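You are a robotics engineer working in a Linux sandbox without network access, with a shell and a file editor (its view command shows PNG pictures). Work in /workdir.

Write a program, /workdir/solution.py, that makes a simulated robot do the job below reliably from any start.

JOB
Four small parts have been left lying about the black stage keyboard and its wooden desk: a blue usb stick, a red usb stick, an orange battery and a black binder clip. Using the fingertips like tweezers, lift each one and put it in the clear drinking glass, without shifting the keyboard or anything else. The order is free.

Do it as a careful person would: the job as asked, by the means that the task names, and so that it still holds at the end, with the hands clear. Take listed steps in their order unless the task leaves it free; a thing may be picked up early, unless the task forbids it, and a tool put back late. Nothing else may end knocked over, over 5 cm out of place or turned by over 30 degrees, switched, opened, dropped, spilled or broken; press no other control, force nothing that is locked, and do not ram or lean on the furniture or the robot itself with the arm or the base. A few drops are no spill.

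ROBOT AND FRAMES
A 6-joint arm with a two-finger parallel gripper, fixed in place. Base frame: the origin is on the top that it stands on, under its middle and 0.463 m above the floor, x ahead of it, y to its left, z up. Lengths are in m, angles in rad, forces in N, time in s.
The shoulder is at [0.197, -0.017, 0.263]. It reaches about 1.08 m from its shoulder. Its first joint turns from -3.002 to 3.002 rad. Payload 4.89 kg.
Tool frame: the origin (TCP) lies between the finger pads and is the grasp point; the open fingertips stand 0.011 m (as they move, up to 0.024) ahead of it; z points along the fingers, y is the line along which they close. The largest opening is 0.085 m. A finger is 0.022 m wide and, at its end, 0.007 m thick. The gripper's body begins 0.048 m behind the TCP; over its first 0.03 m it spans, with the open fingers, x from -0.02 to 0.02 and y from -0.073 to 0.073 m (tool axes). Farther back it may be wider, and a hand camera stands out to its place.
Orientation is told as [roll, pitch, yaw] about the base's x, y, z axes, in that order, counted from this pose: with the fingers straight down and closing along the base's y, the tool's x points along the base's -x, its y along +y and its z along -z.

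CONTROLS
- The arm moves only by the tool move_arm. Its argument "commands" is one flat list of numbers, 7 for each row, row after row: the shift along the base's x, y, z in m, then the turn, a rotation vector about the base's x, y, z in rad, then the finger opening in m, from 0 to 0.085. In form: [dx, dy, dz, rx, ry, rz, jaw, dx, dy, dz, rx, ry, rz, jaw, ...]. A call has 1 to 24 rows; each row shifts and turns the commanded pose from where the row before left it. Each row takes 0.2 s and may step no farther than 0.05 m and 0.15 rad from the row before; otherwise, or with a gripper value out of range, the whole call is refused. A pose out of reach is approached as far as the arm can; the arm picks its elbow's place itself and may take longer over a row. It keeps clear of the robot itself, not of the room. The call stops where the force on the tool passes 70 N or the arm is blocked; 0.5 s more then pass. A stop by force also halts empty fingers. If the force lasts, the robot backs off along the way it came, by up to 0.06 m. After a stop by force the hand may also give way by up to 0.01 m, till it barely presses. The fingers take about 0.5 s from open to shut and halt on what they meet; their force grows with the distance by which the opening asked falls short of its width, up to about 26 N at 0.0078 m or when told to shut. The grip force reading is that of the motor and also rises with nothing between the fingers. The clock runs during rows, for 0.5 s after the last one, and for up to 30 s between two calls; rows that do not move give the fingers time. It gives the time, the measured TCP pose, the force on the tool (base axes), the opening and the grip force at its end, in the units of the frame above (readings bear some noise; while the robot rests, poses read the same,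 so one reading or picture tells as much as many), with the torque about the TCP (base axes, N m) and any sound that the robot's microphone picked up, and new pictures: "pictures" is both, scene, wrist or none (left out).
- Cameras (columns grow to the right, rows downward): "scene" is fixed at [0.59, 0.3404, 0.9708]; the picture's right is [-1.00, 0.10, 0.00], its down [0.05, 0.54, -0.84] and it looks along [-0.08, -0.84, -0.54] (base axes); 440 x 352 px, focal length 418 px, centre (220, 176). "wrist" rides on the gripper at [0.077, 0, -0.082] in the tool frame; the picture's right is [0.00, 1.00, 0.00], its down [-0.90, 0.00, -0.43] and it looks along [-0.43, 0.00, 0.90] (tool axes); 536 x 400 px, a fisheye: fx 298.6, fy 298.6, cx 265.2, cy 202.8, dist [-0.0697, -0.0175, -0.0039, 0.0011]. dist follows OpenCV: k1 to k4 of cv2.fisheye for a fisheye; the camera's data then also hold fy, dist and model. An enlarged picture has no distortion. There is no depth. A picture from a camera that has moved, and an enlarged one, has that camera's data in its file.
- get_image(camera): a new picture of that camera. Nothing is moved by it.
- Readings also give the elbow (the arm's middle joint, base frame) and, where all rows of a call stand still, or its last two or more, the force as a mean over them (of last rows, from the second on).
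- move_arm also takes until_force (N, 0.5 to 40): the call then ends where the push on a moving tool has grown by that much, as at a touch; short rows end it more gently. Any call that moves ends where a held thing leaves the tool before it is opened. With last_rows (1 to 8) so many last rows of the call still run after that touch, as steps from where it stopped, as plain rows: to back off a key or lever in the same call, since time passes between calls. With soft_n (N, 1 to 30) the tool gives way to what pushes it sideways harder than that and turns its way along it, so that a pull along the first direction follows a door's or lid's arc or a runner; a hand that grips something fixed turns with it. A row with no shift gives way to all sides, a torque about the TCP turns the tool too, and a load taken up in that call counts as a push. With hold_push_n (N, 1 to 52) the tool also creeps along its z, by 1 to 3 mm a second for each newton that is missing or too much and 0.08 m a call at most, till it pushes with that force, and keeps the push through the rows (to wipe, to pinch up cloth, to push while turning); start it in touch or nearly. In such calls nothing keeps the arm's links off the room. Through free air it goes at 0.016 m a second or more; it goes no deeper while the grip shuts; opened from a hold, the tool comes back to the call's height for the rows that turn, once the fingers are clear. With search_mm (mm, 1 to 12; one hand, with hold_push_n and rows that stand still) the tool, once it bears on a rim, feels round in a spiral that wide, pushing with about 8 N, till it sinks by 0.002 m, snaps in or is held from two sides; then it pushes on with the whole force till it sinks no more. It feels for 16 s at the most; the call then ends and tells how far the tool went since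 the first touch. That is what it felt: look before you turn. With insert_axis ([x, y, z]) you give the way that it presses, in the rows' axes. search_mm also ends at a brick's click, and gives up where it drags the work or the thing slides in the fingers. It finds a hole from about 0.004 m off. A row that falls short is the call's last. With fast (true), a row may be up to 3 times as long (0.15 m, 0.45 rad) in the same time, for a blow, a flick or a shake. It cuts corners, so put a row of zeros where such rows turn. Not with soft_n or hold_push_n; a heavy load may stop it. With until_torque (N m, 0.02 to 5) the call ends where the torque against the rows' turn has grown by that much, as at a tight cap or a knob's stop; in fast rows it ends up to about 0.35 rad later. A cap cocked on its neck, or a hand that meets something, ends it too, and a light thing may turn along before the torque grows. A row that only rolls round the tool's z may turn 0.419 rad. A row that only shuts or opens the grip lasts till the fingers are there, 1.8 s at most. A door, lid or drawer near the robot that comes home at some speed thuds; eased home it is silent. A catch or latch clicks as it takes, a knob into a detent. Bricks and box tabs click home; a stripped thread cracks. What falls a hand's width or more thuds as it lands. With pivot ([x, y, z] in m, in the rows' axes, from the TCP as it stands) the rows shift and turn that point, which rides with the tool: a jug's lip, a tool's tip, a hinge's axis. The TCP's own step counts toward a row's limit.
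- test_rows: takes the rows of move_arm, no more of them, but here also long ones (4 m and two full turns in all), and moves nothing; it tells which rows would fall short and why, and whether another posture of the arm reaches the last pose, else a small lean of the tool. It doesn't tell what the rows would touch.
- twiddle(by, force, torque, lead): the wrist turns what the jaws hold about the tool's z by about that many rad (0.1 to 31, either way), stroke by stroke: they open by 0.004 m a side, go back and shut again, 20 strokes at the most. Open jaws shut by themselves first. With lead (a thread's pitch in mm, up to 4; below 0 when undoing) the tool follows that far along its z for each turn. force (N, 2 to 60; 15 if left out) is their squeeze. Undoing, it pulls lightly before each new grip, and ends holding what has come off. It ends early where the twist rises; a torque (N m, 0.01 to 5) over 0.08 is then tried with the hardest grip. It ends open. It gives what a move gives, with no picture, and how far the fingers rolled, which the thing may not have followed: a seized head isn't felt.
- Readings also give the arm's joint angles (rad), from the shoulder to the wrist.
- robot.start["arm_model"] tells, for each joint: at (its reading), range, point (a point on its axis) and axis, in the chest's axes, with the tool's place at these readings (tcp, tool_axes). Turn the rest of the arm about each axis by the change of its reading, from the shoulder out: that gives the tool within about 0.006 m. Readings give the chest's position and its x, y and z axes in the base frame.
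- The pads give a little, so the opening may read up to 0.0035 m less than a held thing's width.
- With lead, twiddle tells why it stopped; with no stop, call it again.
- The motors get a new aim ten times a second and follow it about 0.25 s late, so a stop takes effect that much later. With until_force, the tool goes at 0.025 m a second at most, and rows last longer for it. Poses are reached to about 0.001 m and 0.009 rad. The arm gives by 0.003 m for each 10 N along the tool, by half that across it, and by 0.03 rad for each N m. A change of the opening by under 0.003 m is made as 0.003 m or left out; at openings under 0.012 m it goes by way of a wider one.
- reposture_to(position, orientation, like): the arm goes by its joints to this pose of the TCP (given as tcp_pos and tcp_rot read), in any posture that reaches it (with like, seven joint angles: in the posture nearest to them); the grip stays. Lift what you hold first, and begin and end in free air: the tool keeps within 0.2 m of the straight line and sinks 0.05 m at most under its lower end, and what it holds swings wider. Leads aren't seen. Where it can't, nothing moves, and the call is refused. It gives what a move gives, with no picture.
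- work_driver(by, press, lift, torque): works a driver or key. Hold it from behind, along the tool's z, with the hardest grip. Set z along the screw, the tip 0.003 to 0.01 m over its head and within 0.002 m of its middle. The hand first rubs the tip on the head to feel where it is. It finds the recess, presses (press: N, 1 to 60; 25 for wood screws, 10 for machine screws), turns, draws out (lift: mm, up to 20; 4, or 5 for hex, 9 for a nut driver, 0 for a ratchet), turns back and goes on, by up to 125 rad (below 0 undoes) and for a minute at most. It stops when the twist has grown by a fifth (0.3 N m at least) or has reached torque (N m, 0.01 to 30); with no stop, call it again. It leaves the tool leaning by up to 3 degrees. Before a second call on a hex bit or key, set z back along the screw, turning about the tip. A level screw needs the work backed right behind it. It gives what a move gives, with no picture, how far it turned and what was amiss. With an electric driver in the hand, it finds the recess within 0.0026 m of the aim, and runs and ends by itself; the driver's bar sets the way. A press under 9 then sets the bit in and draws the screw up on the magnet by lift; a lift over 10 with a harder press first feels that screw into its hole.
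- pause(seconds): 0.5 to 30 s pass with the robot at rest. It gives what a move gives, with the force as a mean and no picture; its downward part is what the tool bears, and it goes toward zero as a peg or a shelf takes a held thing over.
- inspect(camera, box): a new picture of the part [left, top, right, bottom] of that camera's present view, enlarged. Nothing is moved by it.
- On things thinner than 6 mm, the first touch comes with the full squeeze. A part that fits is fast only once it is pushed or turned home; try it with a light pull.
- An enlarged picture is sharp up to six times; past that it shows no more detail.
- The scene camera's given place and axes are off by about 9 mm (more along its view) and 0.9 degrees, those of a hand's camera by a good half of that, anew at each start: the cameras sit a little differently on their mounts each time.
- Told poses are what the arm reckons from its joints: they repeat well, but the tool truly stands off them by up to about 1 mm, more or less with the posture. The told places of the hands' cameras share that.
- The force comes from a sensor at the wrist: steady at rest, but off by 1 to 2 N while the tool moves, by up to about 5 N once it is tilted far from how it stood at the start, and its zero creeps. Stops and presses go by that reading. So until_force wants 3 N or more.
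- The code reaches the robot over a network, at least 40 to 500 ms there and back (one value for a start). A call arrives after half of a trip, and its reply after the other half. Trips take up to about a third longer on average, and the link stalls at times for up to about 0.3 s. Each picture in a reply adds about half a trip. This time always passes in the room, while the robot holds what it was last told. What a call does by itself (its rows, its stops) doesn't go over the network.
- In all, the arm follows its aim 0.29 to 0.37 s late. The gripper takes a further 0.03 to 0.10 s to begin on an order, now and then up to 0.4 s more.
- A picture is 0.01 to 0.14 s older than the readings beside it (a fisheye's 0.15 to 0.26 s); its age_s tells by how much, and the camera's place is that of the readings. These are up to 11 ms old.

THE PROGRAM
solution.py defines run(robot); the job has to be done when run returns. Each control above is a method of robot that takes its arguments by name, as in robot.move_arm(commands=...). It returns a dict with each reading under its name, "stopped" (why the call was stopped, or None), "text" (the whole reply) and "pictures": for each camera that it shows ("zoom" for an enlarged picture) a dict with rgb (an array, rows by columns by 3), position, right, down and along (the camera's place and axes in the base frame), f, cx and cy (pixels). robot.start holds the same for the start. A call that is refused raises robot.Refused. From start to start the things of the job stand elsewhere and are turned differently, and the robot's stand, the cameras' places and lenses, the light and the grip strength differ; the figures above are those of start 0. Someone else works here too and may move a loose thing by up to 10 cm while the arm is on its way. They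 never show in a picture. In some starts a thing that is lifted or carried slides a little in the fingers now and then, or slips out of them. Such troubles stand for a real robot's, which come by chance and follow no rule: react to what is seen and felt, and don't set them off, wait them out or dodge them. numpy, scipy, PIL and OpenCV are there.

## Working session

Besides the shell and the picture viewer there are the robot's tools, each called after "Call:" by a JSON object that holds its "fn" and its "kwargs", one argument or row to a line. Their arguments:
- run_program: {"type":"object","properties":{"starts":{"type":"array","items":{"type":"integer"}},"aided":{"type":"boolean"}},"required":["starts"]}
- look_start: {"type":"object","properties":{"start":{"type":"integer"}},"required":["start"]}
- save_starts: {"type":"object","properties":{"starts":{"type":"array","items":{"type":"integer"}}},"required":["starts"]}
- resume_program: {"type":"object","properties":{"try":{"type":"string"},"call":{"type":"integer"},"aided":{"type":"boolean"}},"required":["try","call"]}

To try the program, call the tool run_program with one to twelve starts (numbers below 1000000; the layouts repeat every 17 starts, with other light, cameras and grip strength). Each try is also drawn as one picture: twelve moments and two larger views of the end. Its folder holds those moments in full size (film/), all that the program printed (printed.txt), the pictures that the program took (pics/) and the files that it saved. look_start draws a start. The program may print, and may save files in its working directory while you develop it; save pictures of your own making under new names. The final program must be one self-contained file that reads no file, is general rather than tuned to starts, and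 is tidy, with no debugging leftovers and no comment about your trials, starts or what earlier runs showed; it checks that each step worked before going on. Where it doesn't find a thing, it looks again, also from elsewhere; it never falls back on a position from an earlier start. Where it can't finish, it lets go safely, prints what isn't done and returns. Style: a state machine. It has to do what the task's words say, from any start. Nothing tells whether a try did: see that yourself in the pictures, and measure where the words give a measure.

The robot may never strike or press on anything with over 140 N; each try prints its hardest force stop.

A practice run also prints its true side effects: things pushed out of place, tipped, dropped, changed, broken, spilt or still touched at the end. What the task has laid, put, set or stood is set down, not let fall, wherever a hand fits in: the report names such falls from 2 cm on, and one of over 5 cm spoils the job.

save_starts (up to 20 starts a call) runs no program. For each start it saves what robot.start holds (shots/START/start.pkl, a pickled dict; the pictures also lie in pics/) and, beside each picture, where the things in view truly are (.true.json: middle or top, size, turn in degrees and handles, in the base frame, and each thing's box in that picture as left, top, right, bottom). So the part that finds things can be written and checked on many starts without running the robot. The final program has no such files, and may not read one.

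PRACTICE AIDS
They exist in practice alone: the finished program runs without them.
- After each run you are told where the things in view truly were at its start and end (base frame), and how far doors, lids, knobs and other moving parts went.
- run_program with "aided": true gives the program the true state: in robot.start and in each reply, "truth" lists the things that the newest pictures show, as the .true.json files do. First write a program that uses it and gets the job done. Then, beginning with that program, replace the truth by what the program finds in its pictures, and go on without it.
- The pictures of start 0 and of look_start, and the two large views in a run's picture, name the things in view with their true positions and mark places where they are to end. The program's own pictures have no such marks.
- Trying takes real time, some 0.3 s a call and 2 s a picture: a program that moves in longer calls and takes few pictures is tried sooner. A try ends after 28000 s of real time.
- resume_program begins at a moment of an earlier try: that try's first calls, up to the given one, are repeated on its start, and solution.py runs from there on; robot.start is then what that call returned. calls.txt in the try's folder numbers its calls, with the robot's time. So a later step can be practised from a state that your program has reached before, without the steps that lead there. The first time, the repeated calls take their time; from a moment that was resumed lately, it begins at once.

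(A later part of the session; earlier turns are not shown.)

```bash
cd /workdir/dev; cat src/d_room.py
```

```text
# ---------------------------------------------------------------- the room and the planning of motions

class Room:
    """The place as a point cloud shows it: the desk's height, the surfaces on it and distances to obstacles."""
    CELL = 0.004
    THICKNESS = 0.045

    def __init__(self, cloud):
        radius = np.hypot(cloud[:, 0], cloud[:, 1])
        near = cloud[(radius > 0.4) & (radius < 0.9) & (cloud[:, 2] > 0.0)]
        layers = np.unique(np.floor(near / [0.01, 0.01, 0.002]).astype(int), axis=0)[:, 2]
        widest = 0.002 * (ndimage.uniform_filter1d(np.bincount(layers).astype(float), 3).argmax() + 0.5)
        self.desk = np.median(near[np.abs(near[:, 2] - widest) < 0.004, 2])
        self.middle = np.r_[np.percentile(near[near[:, 2] > self.desk - 0.01, :2], (1, 99), axis=0).mean(0), self.desk]
        self.grid = patch(self.middle, 0.44, self.CELL)
        self.corner = self.grid[0, 0] - 0.02 * UP
        self.shape = np.array(self.grid.shape[:2] + (round(0.46 / self.CELL),))
        cells = self.cells(cloud)
        inside = ((cells >= 0) & (cells < self.shape)).all(1)
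        self.cloud = cloud[inside]
        self.glass = None
        self.shunned = []       # poses at which something went wrong
        self.travel_height = self.desk + GLASS_HEIGHT + 0.015      # clears the glass, wherever it is put
        self.build()

    def cells(self, points):
        return np.rint((points - self.corner) / self.CELL).astype(int)

    def build(self):
        counts = np.zeros(self.shape, np.float32)
        np.add.at(counts, tuple(self.cells(self.cloud).T), 1)
        solid = (counts > 0) & (ndimage.uniform_filter(counts, 3) * 27 > 5.5)
        depth = round(self.THICKNESS / self.CELL) | 1
        solid = ndimage.maximum_filter1d(solid, depth, axis=2, origin=-(depth // 2))
        self.field = (ndimage.distance_transform_edt(~solid) * self.CELL).astype(np.float32)

        running = np.cumsum(counts[:, :, :round(0.18 / self.CELL)], 2)
        heights = self.corner[2] + self.CELL * (running >= running[..., -1:] / 2).argmax(2)
        gap, nearest = ndimage.distance_transform_edt(running[..., -1] == 0, return_indices=True)
        self.heights = ndimage.median_filter(heights[tuple(nearest)], 3)
        self.raised = ndimage.uniform_filter(np.float32(self.heights > self.desk + 0.05), 31)
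        pieces = ndimage.label(gap <= 2)[0]
        top = ndimage.binary_fill_holes(pieces == np.bincount(pieces[pieces > 0]).argmax())
        self.inland = ndimage.distance_transform_edt(top) * self.CELL - 0.015
        self.work = (self.inland > -0.005) & (np.hypot(self.grid[..., 0], self.grid[..., 1]) < 0.93)

    def open_desk(self):
        """The points of the largest connected piece of bare desk."""
        pieces = ndimage.label(self.work & (np.abs(self.heights - self.desk) < 0.007))[0]
        return self.grid[pieces == np.bincount(pieces[pieces > 0]).argmax()]

    def lookouts(self, region, first):
        """Points on the surfaces that cover a region of the grid between them, in order of distance from first."""
        points, chosen = self.surface(self.grid[region & (self.inland > 0.02)]), []
        points = points[np.argsort(np.linalg.norm((points - first)[:, :2], axis=1))]
        while len(points):
            chosen.append(points[0])
            points = points[np.linalg.norm((points - points[0])[:, :2], axis=1) > 0.115]
        return chosen

    def flatten(self, centre, radius, height):
        """Takes a loose thing that stands on the desk out of the cloud; build() makes that count."""
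        within = np.linalg.norm((self.cloud - centre)[:, :2], axis=1) < radius
        self.cloud[within & (self.cloud[:, 2] < self.desk + height), 2] = self.desk

    def lookup(self, chart, points):
        cells = np.clip(self.cells(points), 0, self.shape - 1)
        return chart[cells[..., 0], cells[..., 1]]

    def surface(self, grid):
        """The grid, laid onto the surfaces on which a part may rest."""
        return grid + UP * (self.lookup(self.heights, grid) - grid[..., 2])[..., None]

    def distance(self, points):
        cells = np.moveaxis((points - self.corner) / self.CELL, -1, 0)
        return ndimage.map_coordinates(self.field, cells, order=1, mode="constant", cval=0.1)

    def glass_distance(self, points):
        """Distance to the wall of the glass, from inside or outside."""
        if self.glass is None:
            return np.ones(points.shape[:-1])
        x, y, z = np.moveaxis(points - self.glass, -1, 0)
        wall = GLASS_RADIUS + GLASS_TAPER * np.minimum(z, 0)
        return np.hypot(np.hypot(x, y) - wall, np.maximum(z, 0)) - GLASS_WALL / 2

    def from_glass_axis(self, points):
        return np.linalg.norm((points - self.glass)[..., :2], axis=-1)

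    def over_glass(self, points):
        return self.from_glass_axis(points) < GLASS_RADIUS - 0.005


def hand_spheres(jaw):
    """Spheres [x, y, z, radius] in the tool frame that cover the hand and its camera."""
    tip, half = tip_reach(jaw), jaw / 2
    pivot = (0.0105, half + 0.0257, tip - 0.049)
    rods = [((0.0078, half + 0.0035, tip), (0.0078, half + 0.0035, tip - 0.024), 0.0038, 0.008),
            ((0.006, half + 0.005, tip - 0.022), (0.007, half + 0.013, tip - 0.042), 0.005, 0.008),
            (pivot, (0.0105, 0.058 + 0.1 * jaw, -0.078), 0.0072, 0.014)]
    spheres = [(side * x, other * y, z, radius) for start, end, radius, spacing in rods
               for x, y, z in along([start, end], spacing)[0] for side, other in product((-1, 1), repeat=2)]
    spheres += [(side * x, other * y, z, 0.0072) for x, y, z in (pivot, (0.0105, 0.058 + 0.1 * jaw, -0.082))
                for side, other in product((-1, 1), repeat=2)]
    spheres += [(0.0, y, -0.072, 0.024) for y in (-0.024, 0.0, 0.024)]
    spheres += [(0.0, 0.0, -z, 0.04) for z in np.arange(0.11, 0.3, 0.025)]
    spheres += [(-0.04, 0.0, -0.1, 0.024), (-0.04, 0.0, -0.177, 0.015),
                (0.082, 0.0, -0.098, 0.022), (0.055, 0.0, -0.108, 0.018)]
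    return np.array(spheres)


def wrist_links(poses, axes):
    """Points along the wrist's links, and whether the arm can take each pose."""
    shoulder = np.array([0.06, 0.0, 0.263])
    centre = poses[..., :3] - 0.242 * axes[..., 2]
    spoke = centre - shoulder
    swing = heading(spoke) - np.arcsin(np.minimum(0.134 / np.hypot(spoke[..., 0], spoke[..., 1]), 1))
    sideways = level(swing + np.pi / 2)
    knee = centre - 0.1 * unit(np.cross(axes[..., 2], sideways))
    forearm = knee - 0.134 * sideways
    feasible = (np.linalg.norm(forearm - shoulder, axis=-1) < 0.805) & (np.abs(swing - poses[..., 5]) < 2.9)
    feasible &= (np.hypot(poses[..., 0], poses[..., 1]) > 0.42) & (np.linalg.norm(poses[..., 3:5], axis=-1) < 1.02)
    feasible &= (swing > POST_SWING) & (np.linalg.norm(forearm - POST_HEAD, axis=-1) > 0.2)
    return np.stack([(centre + knee) / 2, knee, (knee + forearm) / 2, forearm], -2), feasible


def strain(room, poses, spheres, glass=True):
    """How unwelcome each pose is: 0 in free air, about 1 when close to something, over BLOCKED when impossible."""
    points = placed(poses, spheres)
    links, feasible = wrist_links(poses, tool_axes(poses))
    gap = np.minimum((room.distance(points) - spheres[:, 3]).min(-1), room.distance(links).min(-1) - 0.06)
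    if glass:
        gap = np.minimum(gap, 2 * (room.glass_distance(points) - spheres[:, 3]).min(-1))
    cost = np.maximum(1 - gap / 0.03, 0) ** 2 + BLOCKED * ((gap < 0.0) | ~feasible)
    for pose in room.shunned:
        cost += np.exp(-np.sum(((poses - pose) / [0.05, 0.05, 0.05, 0.3, 0.3, 0.5]) ** 2, -1))
    return cost


def effort(start, poses):
    """A small cost for the way from one pose to others."""
    change = poses - start
    return 0.1 * np.linalg.norm(change[..., :3], axis=-1) + 0.02 * np.linalg.norm(change[..., 3:], axis=-1)


def leans(amounts, directions=8):
    return [np.zeros(2)] + [amount * level(angle)[:2] for amount in amounts
                            for angle in np.arange(directions) * 2 * np.pi / directions]


def yaws_near(position, count):
    """Yaws spread over the range that the last joint has at this place."""
    return heading(position) - 0.2 + np.linspace(-2.75, 2.75, count)


def in_joint_range(poses):
    """The same poses, with the yaws wound to within the range that the last joint has there."""
    middle = heading(poses)[..., None] - 0.2
    return np.concatenate([poses[..., :5], middle + wrap(poses[..., 5:] - middle)], -1)


def plan_route(room, start, goal, spheres, carrying=False):
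    """Poses that lead to the goal clear of the room; a carried part stays low and over the desk."""
    shares = np.linspace(0, 1, 14, endpoint=False)[:, None]

    def cost(vias):
        corners = np.concatenate([np.broadcast_to(start, (len(vias), 1, 6)), vias,
                                  np.broadcast_to(goal, (len(vias), 1, 6))], 1)
        legs = np.diff(corners, axis=1)
        poses = corners[:, :-1, None] + legs[:, :, None] * shares
        lengths = np.linalg.norm(legs[..., :3], axis=-1) + 0.04 * np.linalg.norm(legs[..., 3:], axis=-1)
        lowest = poses[..., 2] - drop
        rate = 1 + 8 * strain(room, poses, spheres, glass=False) + 1000 * np.maximum(floor - lowest, 0)
        if carrying:
            rate += 10 * (lowest - floor) + 40 * np.maximum(0.07 - room.lookup(room.inland, poses[..., :3]), 0)
        return (rate.mean(-1) * lengths).sum(-1), poses

    drop = spheres[:, 2].max()
    floor = min(room.travel_height, start[2] - drop, goal[2] - drop)
    random = np.random.default_rng(0)
    vias = start + (goal - start) * np.array([[1 / 3], [2 / 3]])
    length = np.linalg.norm((goal - start)[:3]) + 0.04 * np.linalg.norm((goal - start)[3:])
    if cost(vias[None])[0][0] > 1.2 * length:
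        spread = np.tile([0.07, 0.07, 0.06, 0.1, 0.1, 0.1 + 0.3 * abs(goal[5] - start[5])], (2, 1))
        best = vias[None]
        for _ in range(7):
            trials = np.concatenate([best, vias + spread * random.standard_normal((90, 2, 6))])
            best = trials[np.argsort(cost(trials)[0])[:10]]
            vias, spread = best.mean(0), 0.7 * best.std(0) + 0.3 * spread
        vias = best[0]
    if strain(room, cost(vias[None])[1], spheres - [0, 0, 0, 0.003], glass=False).max() > BLOCKED:
        raise Setback("no free way for the hand")
    return [vias[0], vias[1], goal]


def plan_view(room, start, target, distance, direction, spheres, yaw=None):
    """A free pose from which the camera sees the target from about that distance and direction."""
    yaws = yaws_near(target, 17)
    poses = np.array([np.r_[0, 0, 0, lean, each] for each in yaws for lean in leans((0.25, 0.5, 0.75))])
    poses = shifted(poses, target - tool_axes(poses) @ [0.045, 0.0, distance + CAMERA_IN_TOOL[2]])
    sight = placed(poses, CAMERA_IN_TOOL[None])[:, 0] - target
    line = target + sight[:, None] * np.linspace(0.06 / distance, 1, 30)[:, None]
    cost = 3 * strain(room, poses, spheres) + np.linalg.norm(unit(sight) - unit(direction), axis=1)
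    cost += 2 * (room.distance(line).min(1) < 0.008)
    cost += BLOCKED * (poses[:, 2] - spheres[:, 2].max() < room.travel_height)
    cost += effort(start, poses) if yaw is None else 0.4 * np.abs(poses[:, 5] - yaw)
    if cost.min() > BLOCKED:
        raise Setback("no free place to look from")
    return poses[cost.argmin()]


@dataclass
class Hold:
    """A way to pinch a part: across its body or, where there is no room for that, by its ends."""
    middle: np.ndarray      # where the part's underside lies between the fingers
    axes: np.ndarray        # of a hand square to what the part rests on
    width: float
    opening: float
    corners: np.ndarray     # of the part, once the closing fingers have turned it square to themselves
    by_ends: bool
    cost: float


@dataclass
class Grasp:
    hold: Hold
    pinch: np.ndarray       # the pose in which the fingers close
    hover: np.ndarray       # the pose from which the hand goes down
    aside: np.ndarray       # a pose beside that, for a second view


def holds(part, corners, foot, length_axis, normal, width):
    """The ways to pinch a part whose underside has its middle at foot, the plain ones at the least cost."""
    length = part.body[0] + part.tail[0]
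    ways = [(skew, part.pinch + shift, 2 * abs(skew) + 30 * abs(shift))
            for skew in (0.0, -0.35, 0.35, -0.65, 0.65) for shift in np.array([0.0, -0.3, 0.2]) * part.body[0]]
    ways += [(np.pi / 2, part.tail[0] / 2, 2.0)]
    for (skew, shift, cost), play, flip in product(ways, (0.014, 0.006), (0.0, np.pi)):
        by_ends, middle = skew == np.pi / 2, foot + shift * length_axis
        span = length if by_ends else width / np.cos(skew) + 0.022 * np.tan(abs(skew))
        forward = turn((skew + flip) * normal) @ length_axis
        squared = corners if by_ends else middle + (corners - middle) @ turn(skew * normal).T
        yield Hold(middle, np.c_[forward, np.cross(forward, normal), -normal], length if by_ends else width,
                   span + play, squared, by_ends, cost + 0.6 * (play < 0.01))


def pinch_poses(hold, clearance, height):
    """The leaning hand's poses for a hold, with the fingertips just above what the part rests on, and their costs."""
    pitch, roll = np.radians(list(product(np.arange(-56, 57, 8), (0, -3, 3, -7, 7, -14, 14, -24, 24)))).T
    axes = hold.axes @ turn(np.c_[roll, pitch, np.zeros(len(roll))])
    tips = np.array([(x, side * (jaw / 2 + y), tip_reach(jaw)) for jaw in (hold.width, hold.opening)
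                     for x, y, side in product((-0.011, 0.011), (0.0, 0.007), (-1, 1))])
    normal = -hold.axes[:, 2]
    touching = np.c_[-0.008 * np.clip(pitch / 0.6, -1, 1), np.zeros(len(pitch)), np.full(len(pitch), tips[0, 2])]
    positions = hold.middle - np.einsum("nij,nj->ni", axes, touching)
    lowest = (positions - hold.middle) @ normal + (normal @ axes @ tips.T).min(1)
    poses = in_joint_range(pose_of(positions + np.outer(clearance - lowest, normal), axes))
    tilting = np.abs(roll) * (0.008 / height) ** 2 * hold.width / 0.018 * (3 + 30 * np.abs(roll))
    return poses, hold.cost + 1.5 * pitch ** 2 + 0.3 * np.abs(pitch) + tilting


def plan_grasp(room, start, part, sighting, like=None):
    """The least awkward grasp for which there is room, or the one most like a pose that was chosen before."""
    length_axis = sighting.axes[:, 0]
    on_edge = abs(sighting.axes[2, 1]) > abs(sighting.axes[2, 2]) and not part.round
    width, height = part.body[:0:-1] if on_edge else part.body[1:]
    normal = sighting.axes[:, 1 if on_edge else 2]
    normal = normal * np.sign(normal[2])
    foot = sighting.centre - normal * height / 2
    on_desk = foot[2] < room.desk + 0.003 and normal[2] > 0.99
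    if on_desk:
        foot, normal, length_axis = np.r_[foot[:2], room.desk], UP, level(heading(length_axis))
    rise = max(room.travel_height + 0.003 - foot[2], 0.05)
    offsets = np.array([(-0.07, 0.0, 0.0), (-0.045, 0.04, 0.0), (-0.045, -0.04, 0.0), (0.0, 0.06, 0.0),
                        (0.0, -0.06, 0.0)])
    best, least = None, BLOCKED
    for hold in sorted(holds(part, sighting.place(part.corners()), foot, length_axis, normal, width),
                       key=lambda each: each.cost):
        poses, costs = pinch_poses(hold, 0.0007 if on_desk else 0.0015, height)
        costs += effort(start, poses) if like is None else 2 * np.linalg.norm((poses - like)[:, 3:], axis=1)
        poses, costs = poses[costs < least], costs[costs < least]
        if not len(poses):
            continue
        axes, spheres = tool_axes(poses), hand_spheres(hold.opening)
        low = spheres[:, 2] > tip_reach(hold.opening) - 0.04
        hovers = shifted(poses, axes[..., 2] * rise / axes[:, 2:, 2])
        line = poses + (hovers - poses) * np.linspace(0, 1, 8)[:, None, None]
        costs += strain(room, line, spheres[~low]).max(0)
        fingers = placed(line[:4], spheres[low])
        costs += BLOCKED * ((room.glass_distance(fingers) - spheres[low, 3]).min((0, 2)) < 0.001)
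        lifted = hold.corners + (line - poses)[:, :, None, :3]
        within = room.from_glass_axis(lifted) < GLASS_RADIUS + GLASS_TAPER * (lifted[..., 2] - room.glass[2])
        costs += 200 * (within * (lifted[..., 2] < room.glass[2]) * (room.glass_distance(lifted) + 0.004)).max((0, 2))
        if on_desk:
            crowding = np.minimum(fingers[..., 2] - room.desk - 0.004, 0.008) - room.distance(fingers)
            costs += 300 * np.maximum(crowding, 0).max((0, 2))
        asides = shifted(hovers, np.einsum("nij,kj->kni", axes, offsets))
        asides[..., 2] = np.maximum(asides[..., 2], hovers[:, 2])
        aside_costs = strain(room, asides, hand_spheres(min(hold.opening + 0.016, JAW_OPEN)))
        aside_costs = np.where(aside_costs < BLOCKED, aside_costs / 2, BLOCKED) + 3 * (0.07 + offsets[:, :1])
        costs += aside_costs.min(0)
        k = costs.argmin()
        if costs[k] < least:
            best, least = Grasp(hold, poses[k], hovers[k], asides[aside_costs[:, k].argmin(), k]), costs[k]
    if best is None:
        raise Setback("no room for the hand at the " + part.name)
    return best


def plan_insertion(room, start, width, held):
    """The poses above and inside the glass between which the held points go in deepest, clear of everything."""
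    hand = hand_spheres(width + RELEASE_PLAY)
    spheres = np.r_[hand, np.c_[held, np.zeros(len(held))]]
    tip = np.array([0.0, 0.0, tip_reach(width)])
    options = np.array([np.r_[0, 0, 0, lean, yaw] for yaw in np.r_[start[5], yaws_near(room.glass, 19)]
                        for lean in leans((0.12, 0.24, 0.36, 0.48, 0.6), 12)])
    options = shifted(options, room.glass - 0.025 * UP - tool_axes(options) @ tip)
    ways = (UP - tool_axes(options)[..., 2]) / 2
    ways /= ways[:, 2:]
    lean = np.linalg.norm(options[:, 3:5], axis=1)
    line = shifted(options, ways * np.array([-0.012, 0.02, 0.055])[:, None, None])
    costs = strain(room, line, hand[hand[:, 2] < -0.03], glass=False).max(0) + 1.2 * lean ** 2 + 0.1 * lean
    costs += effort(start, options)
    rises = np.arange(0.05, -0.018, -0.002)
    offsets = patch(np.zeros(3), 0.012, 0.002).reshape(-1, 3)
    plans = []
    for index in np.argsort(costs)[:10]:
        poses = shifted(options[index], offsets[:, None] + ways[index] * rises[:, None])
        gaps = np.minimum.accumulate((room.glass_distance(placed(poses, spheres)) - spheres[:, 3]).min(-1), 1)
        best = np.clip(gaps, 0, 0.007).sum(1).argmax()
        last = max(np.sum(gaps[best] > 0.002) - 1, 0)
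        inside = poses[best, last]
        lift = room.travel_height + 0.005 - placed(inside, spheres)[:, 2].min()
        plans.append((costs[index] + 30 * (rises[last] - rises[-1]) + BLOCKED * (rises[last] > 0.01),
                      shifted(inside, ways[index] * lift), inside))
    cost, above, inside = min(plans, key=lambda plan: plan[0])
    if cost > BLOCKED:
        raise Setback("no room for the hand at the glass")
    return above, inside
```

```bash
cd /workdir/dev; cat src/e_job.py
```

```text
# ---------------------------------------------------------------- the robot

class Arm:
    """The robot, moved by poses, and its hand camera."""

    def __init__(self, robot):
        self.robot = robot
        self.reading = robot.start
        self.jaw = JAW_OPEN
        self.mount = np.zeros(6)
        self.held = None        # the corners of the held part in the tool frame

    @property
    def width(self):
        return max(self.reading["grip_width"], 0.0)

    @property
    def pose(self):
        axes = Rotation.from_euler("xyz", self.reading["tcp_rot"]).as_matrix() @ TOOL_DOWN
        pose = pose_of(self.reading["tcp_pos"], axes)
        wound = self.reading["joint angles"][0] - self.reading["joint angles"][-1]
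        pose[5] = wound + wrap(pose[5] - wound)
        return pose

    @property
    def spheres(self):
        """Spheres in the tool frame that cover the hand and what it holds."""
        if self.held is None:
            return hand_spheres(max(self.width, self.jaw))
        return np.r_[hand_spheres(self.width), np.c_[self.held, np.zeros(len(self.held))]]

    def off_by(self, pose):
        return np.linalg.norm((self.pose - pose)[:3])

    def follow(self, goals, step=0.04, **options):
        """Moves through the poses in straight lines and comes to rest; tells whether nothing stopped it."""
        poses = [self.pose]
        for goal in goals:
            change = goal - poses[-1]
            angle = np.linalg.norm(change[3:5]) + abs(change[5])
            count = int(max(np.linalg.norm(change[:3]) / step, angle / min(0.14, 5 * step))) + 1
            poses += list(np.linspace(poses[-1], goal, count + 1)[1:])
        poses = np.array(poses + poses[-1:] * 2)
        axes = tool_axes(poses)
        turns = Rotation.from_matrix(axes[1:] @ np.swapaxes(axes[:-1], 1, 2)).as_rotvec()
        rows = np.c_[np.diff(poses[:, :3], axis=0), turns, np.full(len(turns), self.jaw)]
        for batch in np.array_split(rows, -(-len(rows) // 24)):
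            self.reading = self.robot.move_arm(commands=batch.ravel().tolist(), **options)
            if self.reading["stopped"] or "out of reach" in self.reading["text"]:
                return False
        return True

    def feel(self, goal, step=0.005):
        """A slow straight move that ends at a touch felt twice in one place; tells whether there was none."""
        stops = []
        while not self.follow([goal], step, until_force=3.0):
            if len(stops) == 2 or any(self.off_by(stop) < 0.003 for stop in stops):
                return False
            stops.append(self.pose)
        return True

    def grip(self, jaw):
        self.jaw = jaw
        self.reading = self.robot.move_arm(commands=([0.0] * 6 + [float(jaw)]) * 4)

    def picture(self):
        view = View(self.robot.get_image(camera="wrist")["pictures"]["wrist"], self.pose, self.width, self.mount)
        if self.held is not None:
            view.hide(self.held, 0.004)
        return view

    def enlarged(self, view, target, half):
        """An enlarged picture of what lies within half of the target in the present view."""
        radius = half * view.focal[0] / np.linalg.norm(target - view.origin)
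        middle = np.clip(view.project(target), 20, view.size - 20)
        box = np.r_[np.maximum(middle - radius, 0), np.minimum(middle + radius, view.size - 1)]
        reply = self.robot.inspect(camera="wrist", box=[int(edge) for edge in box])
        return View(reply["pictures"]["zoom"], view.pose, view.jaw, self.mount)


def ring_pose(azimuth, radius, height, lean=0.0, spin=0.0):
    """A pose on a circle about the base, with the fingers leaning outward."""
    return np.r_[radius * level(azimuth) + height * UP, lean * level(azimuth - np.pi / 2)[:2], azimuth - spin]


# ---------------------------------------------------------------- the job

class Task:
    """What is known about one part, and how its handling has gone."""

    def __init__(self, part):
        self.part = part
        self.setbacks = 0
        self.outcome = None
        self.let_go_over_glass = False
        self.leads = []         # rough sightings to be followed up
        self.note(None)

    def note(self, place):
        """Notes the part's last known place; any search begins afresh from there."""
        self.place, self.rounds, self.lookouts, self.duds = place, 0, [], []


class Job:
    """The state machine. Each state is a method that does one step, checks it and returns the next state.

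    survey -> gauge -> choose -> aim -> pinch -> carry -> insert -> confirm -> choose ... -> finish
    A part that isn't where it should be is looked for by review and search; one that can't go into the glass
    as it is held goes by set_down. A step that fails raises Setback, which leads to recover.
    """
    TRIES = 16
    LIKELY, CERTAIN = 1.2, 1.7      # scores, in multiples of a part's least score
    SLANTS = [(0.0, 0.0), (0.8, 0.8), (0.8, -0.8)]      # tangent and bearing of the view in each round of a search

    def __init__(self, robot):
        self.robot, self.arm = robot, Arm(robot)
        self.room = None
        self.gauged = False
        self.tasks = [Task(part) for part in PARTS]
        self.task = self.overhead = Task(None)      # stands for the steps that serve no single part
        self.sighting = self.grasp = self.inside = None
        self.doubted = None     # a place of the glass that has to be seen again from above
        self.way_out = []

    @property
    def part(self):
        return self.task.part

    def run(self):
        state = self.survey
        while state is not None:
            try:
                state = state()
            except (Setback, self.robot.Refused) as reason:
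                print(f"{state.__name__}: {reason}")
                if self.room is not None and getattr(reason, "pose", None) is not None:
                    self.room.shunned.append(reason.pose)
                self.task.setbacks += 1
                state = self.recover if self.task.setbacks < self.TRIES + 4 else self.give_up
        for task in self.tasks:
            print(f"{task.part.name}: {task.outcome or 'NOT DONE'}")

    # -- steps that several states share

    def let_go(self):
        """Notes that the part has left the fingers."""
        self.arm.held = None
        self.task.note(self.arm.pose[:3])
        self.task.let_go_over_glass = self.room.from_glass_axis(self.task.place) < GLASS_RADIUS + 0.02

    def check_hold(self):
        if self.arm.held is not None and self.arm.width < 0.004:
            self.let_go()
            raise Setback(f"the {self.part.name} slipped out of the fingers")

    def move(self, goals, step):
        arrived = self.arm.follow(goals, step)
        if arrived and self.arm.off_by(goals[-1]) > 0.002:
            arrived = self.arm.follow(goals[-1:], 0.005) and self.arm.off_by(goals[-1]) < 0.004
        self.check_hold()
        if not arrived:
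            raise Setback("the hand didn't get where it should", goals[-1])

    def travel(self, goal):
        carrying = self.arm.held is not None
        self.move(plan_route(self.room, self.arm.pose, goal, self.arm.spheres, carrying), 0.025 if carrying else 0.04)

    def withdraw(self):
        """Takes the hand back up the way it came down."""
        goals, self.way_out = self.way_out, self.way_out[-1:]
        if goals:
            self.move(goals, 0.015)
        self.way_out = []

    def look(self, target, distance, direction=UP, yaw=None):
        self.travel(plan_view(self.room, self.arm.pose, target, distance, direction, self.arm.spheres, yaw))
        return self.arm.picture()

    def desk_quarters(self):
        points = self.room.open_desk()
        corners = cv2.boxPoints(cv2.minAreaRect(points[:, :2].astype(np.float32)))
        corners = corners[np.argsort(heading(corners))]
        return np.c_[(corners + corners.mean(0)) / 2, np.full(4, self.room.desk)]

    def update_glass(self, views, around, half):
        """Looks for the glass in the views; tells whether it was there."""
        room = self.room
        grid = patch(np.r_[around[:2], room.desk + GLASS_HEIGHT], half + 0.045, 0.0015)
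        on_desk = (room.lookup(room.inland, grid) > 0.005) & (room.lookup(room.raised, grid) < 0.5)
        rim = find_rim(views, grid, on_desk)
        if rim is not None:
            room.glass = rim
        return rim is not None

    def search_glass(self):
        targets = list(self.desk_quarters()) if self.room.glass is None else [self.room.glass, *self.desk_quarters()]
        for direction in (UP, UP - 0.6 * level(heading(self.room.middle))):
            for target in targets:
                if self.update_glass([self.look(target, 0.3, direction)], target, 0.16):
                    return
        raise Setback("the glass isn't to be seen")

    def spot_outside_glass(self, task, views, around, half):
        """Rough sightings of the part on the desk or the keyboard, best first."""
        room, part = self.room, task.part
        if part.colour:
            grid = room.surface(patch(around, half, 0.002)) + 0.003 * UP
            allowed = room.lookup(room.work, grid)
        else:
            grid = patch(np.r_[around[:2], room.desk + part.body[2] / 2], min(half, 0.3), 0.001)
            allowed = room.lookup(room.work, grid) & (room.lookup(room.heights, grid) < room.desk + 0.03)
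        leads = []
        for lead in spot(part, views, grid, 3, allowed & ~room.over_glass(grid)):
            failures = sum(np.linalg.norm(lead.centre - dud) < 0.025 for dud in task.duds)
            if lead.score > part.least_score * min(1 + 0.35 * failures, self.CERTAIN):
                leads.append(lead)
        return leads[:2]

    def evidence_in_glass(self):
        """Looks into the glass and tells how clearly the part shows there, in multiples of its least score."""
        part, room = self.part, self.room
        floor = room.glass - (GLASS_HEIGHT - GLASS_FLOOR) * UP
        view = self.look(floor, 0.22)
        if not self.update_glass([view], room.glass, 0.12):
            self.search_glass()
        if np.linalg.norm((room.glass - floor)[:2]) > 0.02:
            floor = room.glass - (GLASS_HEIGHT - GLASS_FLOOR) * UP
            view = self.look(floor, 0.22)
        grid = patch(floor + (0.015 if part.colour else part.body[2] / 2) * UP, 0.06, 0.0008)
        best = spot(part, [self.arm.enlarged(view, floor, 0.06)], grid, 1, room.over_glass(grid))[0]
        return best.score / part.least_score

    def bare_spot(self, axes):
        """The poses at travelling height and at the desk over a free place, for a hand leaning like these axes."""
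        room, spheres = self.room, self.arm.spheres
        points = room.open_desk()[::11]
        free = np.minimum(room.lookup(room.inland, points), room.distance(points + 0.06 * UP))
        free = np.minimum(free, room.glass_distance(points) - 0.04)
        for task in self.tasks:
            if task is not self.task and task.outcome is None and task.place is not None:
                free = np.minimum(free, np.linalg.norm((points - task.place)[:, :2], axis=1) - 0.03)
        reach = (spheres[:, 3] - spheres[:, :3] @ axes[2]).max()
        turned = turn(np.outer(np.arange(6) * np.pi / 3, UP)) @ axes
        lows = in_joint_range(shifted(pose_of(np.zeros((6, 3)), turned), points[:, None] + reach * UP))
        highs = shifted(lows, (room.travel_height + 0.003 - room.desk) * UP)
        cost = strain(room, np.array([lows, highs]), spheres[spheres[:, 2] < -0.02]).max(0)
        cost += effort(self.arm.pose, highs) - 20 * np.minimum(free, 0.055)[:, None]
        best = np.unravel_index(cost.argmin(), cost.shape)
        return highs[best], lows[best]

    def touch_down(self, axes):
        """Lowers the hand over a free place on the desk until it, or what it holds, touches."""
        high, low = self.bare_spot(axes)
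        self.travel(high)
        self.update_glass([self.arm.picture()], high, 0.12)
        if self.room.glass_distance(low[:3]) < 0.06:
            raise Setback("the glass has been moved into the way")
        self.way_out = [high]
        early = not self.arm.feel(shifted(low, 0.007 * UP))
        return not early and not self.arm.feel(shifted(low, -0.007 * UP), 0.001)

    # -- the states

    def survey(self):
        """Looks at the place from many sides, calibrates the camera, maps the room and spots the things."""
        arm, scene = self.arm, self.robot.start["pictures"]["scene"]
        origin, ray = np.array(scene["position"]), np.array(scene["along"])
        azimuth = heading(origin + ray * (0.3 - origin[2]) / ray[2])
        clear_of_post = max(heading(arm.pose), POST_SWING + 0.85)
        self.move([ring_pose(clear_of_post, 0.52, height) for height in (arm.pose[2], SURVEY_HEIGHT)], 0.04)
        views, close_ups = [], []
        for stop in np.arange(max(azimuth - 0.7, POST_SWING + 0.45), azimuth + 0.75, 0.25):
            azimuths = np.linspace(heading(arm.pose), stop, 4)[1:]
            self.move([ring_pose(each, 0.54, SURVEY_HEIGHT, 0.1) for each in azimuths], 0.04)
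            views.append(arm.picture())
        self.map_room(views, close_ups)
        self.room.travel_height = SURVEY_HEIGHT - 0.025
        first, last = np.percentile(heading(self.room.grid[self.room.work]), (0.5, 99.5))
        for count, each in enumerate(np.arange(last - 0.08, first + 0.05, -0.14)):
            pose = ring_pose(each, 0.62 + 0.06 * (count % 2), SURVEY_HEIGHT + 0.07, 0.44, 2.9)
            if strain(self.room, pose, arm.spheres) < BLOCKED:
                self.travel(pose)
                views.append(arm.picture())
        for target, spin in zip(self.desk_quarters(), (2.2, 1.1, 0.0, -0.9)):
            distance = SURVEY_HEIGHT + 0.09 - target[2]
            views.append(self.look(target, distance, yaw=heading(target) - spin))
            close_ups.append(arm.enlarged(views[-1], target, 0.15))
        self.map_room(views, close_ups)
        room = self.room
        if not self.update_glass(views, room.middle, 0.33):
            self.search_glass()
        room.flatten(room.glass, GLASS_RADIUS + 0.015, GLASS_HEIGHT + 0.02)
        for task in self.tasks:
            if task.part.colour:
                task.leads = self.spot_outside_glass(task, views, room.middle, 0.4)
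            else:
                task.leads = self.spot_outside_glass(task, close_ups, room.open_desk().mean(0), 0.3)
            for lead in task.leads[:1]:
                task.note(lead.centre)
                if lead.centre[2] < room.desk + 0.03:
                    room.flatten(lead.centre, 0.04, 0.025)
        room.build()
        return self.gauge

    def map_room(self, views, close_ups):
        self.arm.mount = calibrate(views)
        for view in views + close_ups:
            view.correct(self.arm.mount)
        self.room = Room(point_cloud(views))

    def gauge(self):
        """Touches the bare desk once, which ties the camera's heights to those of the fingertips."""
        arm, room = self.arm, self.room
        arm.grip(0.018)
        if not self.touch_down(TOOL_DOWN):
            raise Setback("the desk wasn't felt where it was seen")
        near = room.cloud[(np.abs(room.cloud - arm.pose[:3] * [1, 1, 0] - room.desk * UP) < [0.06, 0.06, 0.004]).all(1)]
        felt = arm.pose[2] - tip_reach(arm.width)
        error = np.median(near[:, 2]) - felt
        arm.mount = arm.mount + error * np.r_[TOOL_Z_IN_CAMERA, 0.0, 0.0, 0.0]
        room.desk = felt
        room.glass[2] = felt + GLASS_HEIGHT
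        self.withdraw()
        self.gauged = True
        return self.choose

    def choose(self):
        """Takes the next part; one that keeps failing waits until the others have had their turn."""
        waiting = [task for task in self.tasks if task.outcome is None and task.setbacks < self.TRIES]
        if not waiting:
            self.task = self.overhead
            return self.finish
        self.task = min(waiting, key=lambda task: task.setbacks // 4)
        return self.aim if self.task.leads else self.search

    def search(self):
        """Looks for the part from the next lookout; when there is none left, in the glass."""
        task = self.task
        if not task.lookouts:
            return self.review
        target, direction = task.lookouts.pop(0)
        self.arm.jaw = JAW_OPEN
        view = self.look(target, 0.27, direction)
        self.update_glass([view], self.room.glass, 0.12)
        task.leads = self.spot_outside_glass(task, [self.arm.enlarged(view, target, 0.15)], target, 0.18)
        return self.aim if task.leads else self.search

    def aim(self):
        """Measures the part from two close views and brings the open fingers above it."""
        arm, room, task = self.arm, self.room, self.task
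        sighting = task.leads.pop(0)
        grasp = plan_grasp(room, arm.pose, task.part, sighting)
        for _ in range(3):
            arm.jaw, close_ups = min(grasp.hold.opening + 0.016, JAW_OPEN), []
            for pose in (grasp.aside, grasp.hover):
                self.travel(pose)
                view = arm.picture()
                self.update_glass([view], room.glass, 0.12)
                close_ups.append(arm.enlarged(view, sighting.centre, 0.06))
            rough, sighting = sighting, measure(task.part, close_ups, sighting, room.desk)
            if sighting is None:
                task.duds.append(rough.centre)
                raise Setback(f"the {task.part.name} isn't where it was thought to be", grasp.pinch)
            if room.over_glass(sighting.centre):
                return self.tick_off
            task.note(sighting.centre)
            task.leads, task.let_go_over_glass = [], False
            grasp = plan_grasp(room, arm.pose, task.part, sighting, like=grasp.pinch)
            if np.linalg.norm((grasp.hover - arm.pose) / [1, 1, 1, 20, 20, 20]) < 0.025:
                self.sighting, self.grasp = sighting, grasp
                arm.jaw = grasp.hold.opening
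                self.travel(grasp.hover)
                return self.pinch
        raise Setback(f"the {task.part.name} can't be measured", grasp.pinch)

    def pinch(self):
        """Goes down around the part, makes sure that it is still there, closes the fingers and lifts it."""
        arm, part, grasp, sighting = self.arm, self.part, self.grasp, self.sighting
        back = grasp.hover - grasp.pinch
        back /= back[2]
        self.way_out, self.task.leads = [grasp.hover], [sighting]
        if not arm.feel(grasp.pinch + 0.028 * back):
            raise Setback("something is in the way of the hand", grasp.pinch)
        if not still_there(part, arm.enlarged(arm.picture(), sighting.centre, 0.06), sighting):
            self.task.leads = []
            raise Setback(f"the {part.name} has been moved", grasp.pinch)
        if not arm.feel(grasp.pinch + 0.004 * back, 0.004):
            raise Setback("something is in the way of the fingers", grasp.pinch)
        if not arm.feel(grasp.pinch, 0.001):
            arm.follow([arm.pose + 0.0015 * back])
        arm.grip(0.0)
        if abs(arm.width - grasp.hold.width) > 0.0035:
            arm.grip(grasp.hold.opening)
            raise Setback(f"the fingers didn't close on the {part.name} as they should", grasp.pinch)
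        self.task.leads = []
        arm.held = (grasp.hold.corners - arm.pose[:3]) @ tool_axes(arm.pose)
        arm.held[:, 1] -= (arm.held[:, 1].min() + arm.held[:, 1].max()) / 2
        self.way_out = [shifted(arm.pose, 0.008 * UP), grasp.hover]
        self.withdraw()
        return self.set_down if grasp.hold.by_ends else self.carry

    def carry(self):
        """Brings the part above the glass, and makes sure of the glass's place from there."""
        arm, room = self.arm, self.room
        for _ in range(4):
            expected = room.glass
            above, inside = plan_insertion(room, arm.pose, arm.width, arm.held)
            self.travel(above)
            if not self.update_glass([arm.picture()], expected, 0.12):
                self.search_glass()
            elif np.linalg.norm(room.glass - expected) < 0.006:
                self.way_out = [shifted(above, room.glass - expected)]
                self.inside = shifted(inside, room.glass - expected)
                self.move(self.way_out, 0.01)
                return self.insert
        raise Setback("the glass's place is unsure")

    def insert(self):
        """Lowers the part into the glass, checks that it is well inside, and lets go."""
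        arm, room = self.arm, self.room
        if not arm.feel(self.inside, 0.003):
            self.move([shifted(arm.pose, 0.003 * UP)], 0.003)
        self.check_hold()
        if placed(arm.pose, arm.held)[:, 2].mean() > room.glass[2] - 0.012:
            raise Setback(f"the {self.part.name} met something before it was inside the glass", self.inside)
        seen_again = self.doubted is not None and np.linalg.norm(room.glass - self.doubted) < 0.006
        if not seen_again and not rim_surrounds_hand(arm.picture(), room.glass):
            self.doubted = room.glass
            raise Setback("the glass isn't seen around the fingers")
        self.check_hold()
        self.doubted = None
        arm.grip(arm.width + RELEASE_PLAY)
        self.let_go()
        self.withdraw()
        return self.confirm

    def confirm(self):
        """Looks into the glass for the part that was let go there."""
        return self.tick_off if self.evidence_in_glass() > self.LIKELY else self.review

    def review(self):
        """Looks into the glass for a missing part; unless it shows there, a new round of the search begins."""
        task, room = self.task, self.room
        if self.evidence_in_glass() > (self.LIKELY if task.rounds else self.CERTAIN):
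            return self.tick_off
        if task.rounds == len(self.SLANTS):
            task.outcome = "UNSURE, let go over the glass but not seen since" if task.let_go_over_glass else "NOT FOUND"
            return self.choose
        slant, bearing = self.SLANTS[task.rounds]
        direction = UP - slant * level(heading(room.middle) + bearing)
        region = room.work & (bool(task.part.colour) | (room.heights < room.desk + 0.03))
        targets = room.lookouts(region, room.middle if task.place is None else task.place)
        task.lookouts, task.rounds = [(target, direction) for target in targets], task.rounds + 1
        return self.search

    def tick_off(self):
        self.task.outcome = "in the glass"
        return self.choose

    def recover(self):
        """Gets the hand back into free air and decides how to go on."""
        self.withdraw()
        if self.arm.held is not None:
            return self.carry if self.task.setbacks % 2 and not self.grasp.hold.by_ends else self.set_down
        if not self.gauged:
            return self.survey if self.room is None or self.room.glass is None else self.gauge
        return self.choose

    def set_down(self):
        """Lays the held part on a free place on the desk, to be taken afresh."""
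        arm = self.arm
        self.touch_down(tool_axes(self.grasp.pinch))
        self.check_hold()
        middle = placed(arm.pose, arm.held).mean(0)
        arm.grip(arm.width + 0.008)
        self.let_go()
        self.withdraw()
        self.task.leads = self.spot_outside_glass(self.task, [arm.enlarged(arm.picture(), middle, 0.08)], middle, 0.08)
        return self.choose

    def finish(self):
        """Takes the hand well clear of everything."""
        self.travel(ring_pose(heading(self.room.glass), 0.52, 0.62))
        return None

    def give_up(self):
        """Lets go of anything held, on what lies below, and raises the hand."""
        start = self.arm.pose
        if self.arm.held is not None:
            self.arm.feel(np.r_[start[:2], self.room.desk, start[3:]])
            self.arm.grip(self.arm.width + RELEASE_PLAY)
        self.arm.follow([start] + self.way_out, 0.015)
        return None


def run(robot):
    Job(robot).run()
```

```bash
cd /workdir/dev; cat hook.py inject.py story.py o2.py build.py ed.py; ls /workdir /workdir/runs 2>/dev/null | head -80
```

```text
# ---- dev hook
import pickle as _pk, time as _tm, traceback as _tb, functools as _ft
_LOG=[]; _F=open('trace.txt','w'); _J=[None]; _T0=_tm.time()
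np.set_printoptions(suppress=True,precision=4,linewidth=220)
def _say(*a):
    j=_J[0]; print(f"[{j.arm.reading['time']:.1f} c{_N[0]} r{_tm.time()-_T0:.0f}]",*a,file=_F,flush=True)
_N=[0]; _CMD=[]; _S=['']
class _Rob:
    def __init__(s,r): s.r=r; s.start=r.start; s.Refused=r.Refused; s.cmd=np.array(r.start['tcp_pos'])
    def __getattr__(s,n):
        def f(**k):
            rep=getattr(s.r,n)(**k); _N[0]+=1
            for x in rep['text'].split('\n'):
                if any(w in x for w in ('heard','out of reach','stopped','left the')): _say('   !!',x[:150])
            if n=='move_arm':
                rows=np.reshape(k['commands'],(-1,7)); 
                if rep['stopped']: s.cmd=np.array(rep['tcp_pos'])
                else:
                    s.cmd=s.cmd+rows[:,:3].sum(0); _CMD.append(np.r_[np.array(rep['tcp_pos'])-s.cmd,np.abs(rows[-1,:6]).sum()==0])
            if rep.get('truth'): _J[0].truth=rep['truth']
            return rep
        return f
_vi=View.__init__
def _init(s,pic,pose,jaw,mount):
    _vi(s,pic,pose,jaw,mount); s.n=len(_LOG); _LOG.append(dict(tag=_S[0],pic=pic,pose=pose,w=jaw,mount=mount.copy(),call=_N[0],truth=getattr(_J[0],'truth',None)))
View.__init__=_init
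def _state(name):
    f=getattr(Job,name)
    @_ft.wraps(f)
    def g(s):
        if name in ('pinch','review') and getattr(s,'truth',None): _say('   truth',[(t['name'][:9],t['centre'],t.get('yaw'),t.get('tilt')) for t in s.truth if any(w in t['name'] for w in (s.part.name.split()[-1].lower(),'glass'))])
        _S[0]=name+' '+(s.part.name if s.part else ''); _say('==',_S[0],s.arm.pose,'w',s.arm.width)
        try: return f(s)
        except Exception as e: _say('   EXC',repr(e)); raise
    setattr(Job,name,g)
for _n in 'survey gauge choose search aim pinch carry insert confirm review tick_off recover set_down finish give_up'.split(): _state(_n)
def _fmt(r):
    if isinstance(r,Sighting): return f"({r.centre} {np.degrees(Rotation.from_matrix(r.axes).as_euler('xyz')).round(1)} {r.score:.2f})"
    if isinstance(r,(list,tuple)): return ' '.join(_fmt(x) for x in r)
    if isinstance(r,Grasp): return f"pinch {r.pinch} aside {r.aside[:3]-r.hover[:3]} w {r.hold.width:.3f} open {r.hold.opening:.3f} cost {r.hold.cost:.1f}"
    return str(r)
def _trace(name):
    f=globals()[name]
    def g(*a,**k):
        t=_tm.time(); r=f(*a,**k); vs=[v.n for x in a if isinstance(x,list) for v in x if isinstance(v,View)]
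        if name!='plan_route' or _tm.time()-t>0.15: _say('  ',name,vs[-3:] or '',_fmt(r[:2] if name=='plan_route' else r),f'{_tm.time()-t:.1f}s')
        return r
    globals()[name]=g
for _n in 'still_there rim_surrounds_hand calibrate spot measure find_rim plan_grasp plan_insertion plan_view plan_route'.split(): _trace(_n)
_feel=Arm.feel
def _feel2(s,goal,step=0.005):
    r=_feel(s,goal,step); _say('   feel',r,'err mm',(1000*(s.pose-goal)).round(1),'z',round(s.pose[2],4),'F',s.reading['ft_force']); return r
Arm.feel=_feel2
_grip=Arm.grip
def _grip2(s,jaw):
    _grip(s,jaw); _say('   grip',round(jaw,4),'->',s.width,'F',s.reading['finger_force'],s.reading['ft_force'])
Arm.grip=_grip2
def run(robot):
    j=_J[0]=Job(_Rob(robot))
    try: j.run()
    except Exception: _tb.print_exc(); _tb.print_exc(file=_F)
    _say('end',j.arm.mount*1000,j.room.desk if j.room else None)
    _pk.dump(dict(log=_LOG,cmd=_CMD,cloud=j.room.cloud.astype(np.float32) if j.room else None,desk=j.room.desk if j.room else None),open('log2.pkl','wb'))

# ---- dev: drop parts at random during the carry
_rng=[None]; _dropped={}
_ga=_Rob.__getattr__
def _ga2(s,n):
    f=_ga(s,n)
    if n!='move_arm': return f
    def g(**k):
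        j=_J[0]
        if _rng[0] is None: _rng[0]=np.random.default_rng(int(abs(s.start['pictures']['scene']['position'][0])*1e6)+_SEED)
        rows=np.reshape(k['commands'],(-1,7))
        if _S[0].startswith('carry') and j.arm.held is not None and len(rows)>6 and _dropped.get(j.part,0)<_DROPS[j.part.name[:3]]:
            _dropped[j.part]=_dropped.get(j.part,0)+1
            at=_rng[0].integers(1,len(rows)-2); rows=rows[:at+2].copy(); rows[at:,6]=j.arm.width+0.01
            f(commands=rows.ravel().tolist()); rep=f(commands=[0.0]*28); _say('   INJECT drop at',rep['tcp_pos'])
            return dict(rep,stopped='injected')
        return f(**k)
    return g
_Rob.__getattr__=_ga2
_SEED=1; _DROPS=dict(bin=1,bat=3,blu=3,red=3)
# compact story of each run: states, setbacks, grasp kinds
import sys,glob,re,os
for d in sorted(sum((glob.glob(f'/workdir/runs/{a}*') for a in sys.argv[1:]),[])):
    if not os.path.exists(d+'/trace.txt'): continue
    out=[]; last=''; n=0; g=''
    for l in open(d+'/trace.txt'):
        c=re.match(r'\[[\d.]+ c(\d+)',l); c=c[1] if c else ''
        if '== search' in l: n+=1
        elif '== aim' in l or '== tick_off' in l or '== review' in l:
            if n: out.append(f's{n}'); n=0
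            p=l.split('== ')[1].split()[1][:3]
            if p!=last: out.append('\n   '+p.upper()+':'); last=p
            if 'tick' in l: out.append('OK')
        elif 'plan_grasp' in l: g=l
        elif '== pinch' in l:
            v=[float(x) for x in g.split('[')[2].split(']')[0].split()]; w,o,k=re.search(r'w ([\d.]+) open ([\d.]+) cost ([\d.]+)',g).groups()
            out.append(f"P({v[0]:.2f},{v[1]:.2f},{v[2]:.2f} l{(v[3]**2+v[4]**2)**.5:.1f}"+(f" w{w[3:]}/{o[3:]}" if float(k)>0 or w=='0.008' else '')+')')
        elif 'INJECT' in l: out.append('drop')
        elif 'EXC' in l:
            m=l.split('(',1)[1]
            if 'slipped' in m:
                if out and out[-1]!='drop': out.append(f'<SLIP c{c}>')
            else: out.append('<'+re.sub(r'the |binder clip|battery|blue USB stick|red USB stick|["\'),]|array.*','',m).strip()[:28]+f' c{c}>')
        elif '== set_down' in l: out.append('setdown')
        elif 'Traceback' in l: out.append('CRASH')
        elif 'heard' in l and 'thud' not in l: out.append('<'+l.split('heard:')[1].strip()+f' c{c}>')
    print(os.path.basename(d),' '.join(out))
import subprocess, sys, os, glob, pickle, time
subprocess.run([sys.executable,'/workdir/dev/build.py'])
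import numpy as np, cv2, sol
from sol import *
from mont import mont
np.set_printoptions(suppress=True,linewidth=200,precision=4)
def load(n):
    d=glob.glob(f'/workdir/runs/{n}*')[0]
    return pickle.load(open(d+'/log2.pkl','rb'))
def mk(e,m=None): return View(e['pic'],e['pose'],e['w'],e['mount'] if m is None else m)
def draw(v,pts,col=(0,255,0),img=None):
    img=v.rgb.copy() if img is None else img
    for p in v.project(np.array(pts)): cv2.circle(img,tuple(int(x) for x in np.clip(p,-9999,9999)),1,col,-1)
    return img
def dim(v,img=None):
    img=v.rgb.copy() if img is None else img
    c,_=cv2.findContours(v.clear,cv2.RETR_LIST,cv2.CHAIN_APPROX_NONE); cv2.drawContours(img,c,-1,(255,0,255),1); return img
import glob, sys, os
here=os.path.dirname(os.path.abspath(__file__))
src=''.join(open(f).read() for f in sorted(glob.glob(here+'/src/*.py'))).rstrip()+'\n'
open(here+'/sol.py','w').write(src)
if len(sys.argv)>1:
    extra=''.join('\n'+open(here+'/'+f+'.py').read() for f in sys.argv[2:]) if sys.argv[1]=='dev' else ''
    open(here+'/../solution.py','w').write(src+(open(here+'/hook.py').read()+extra if sys.argv[1]=='dev' else ''))
def sub(f,a,b,c=1):
    import glob
    p=glob.glob('/workdir/dev/src/'+f+'*')[0]; s=open(p).read(); assert s.count(a)>=1,(f,a); open(p,'w').write(s.replace(a,b,c))
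/workdir:
dev
pics
runs
shots
solution.py
start0
trace.txt

/workdir/runs:
002_start0
003_start0
004_start1
004_start2
004_start3
004_start4
004_start5
004_start7
005_start10
005_start13
005_start14
005_start15
005_start19
005_start6
005_start8
005_start9
006_start0
007_start6
008_start6
009_start6
010_start14
010_start6
010_start8
011_start6
012_start18
012_start20
012_start22
012_start8
013_start0
013_start2
013_start7
013_start9
014_start7
015_start23
015_start24
015_start25
015_start26
015_start27
015_start28
015_start29
015_start30
015_start31
015_start32
015_start33
015_start34
016_start26
017_start24
017_start26
018_start24
018_start26
018_start28
018_start31
018_start32
018_start33
```

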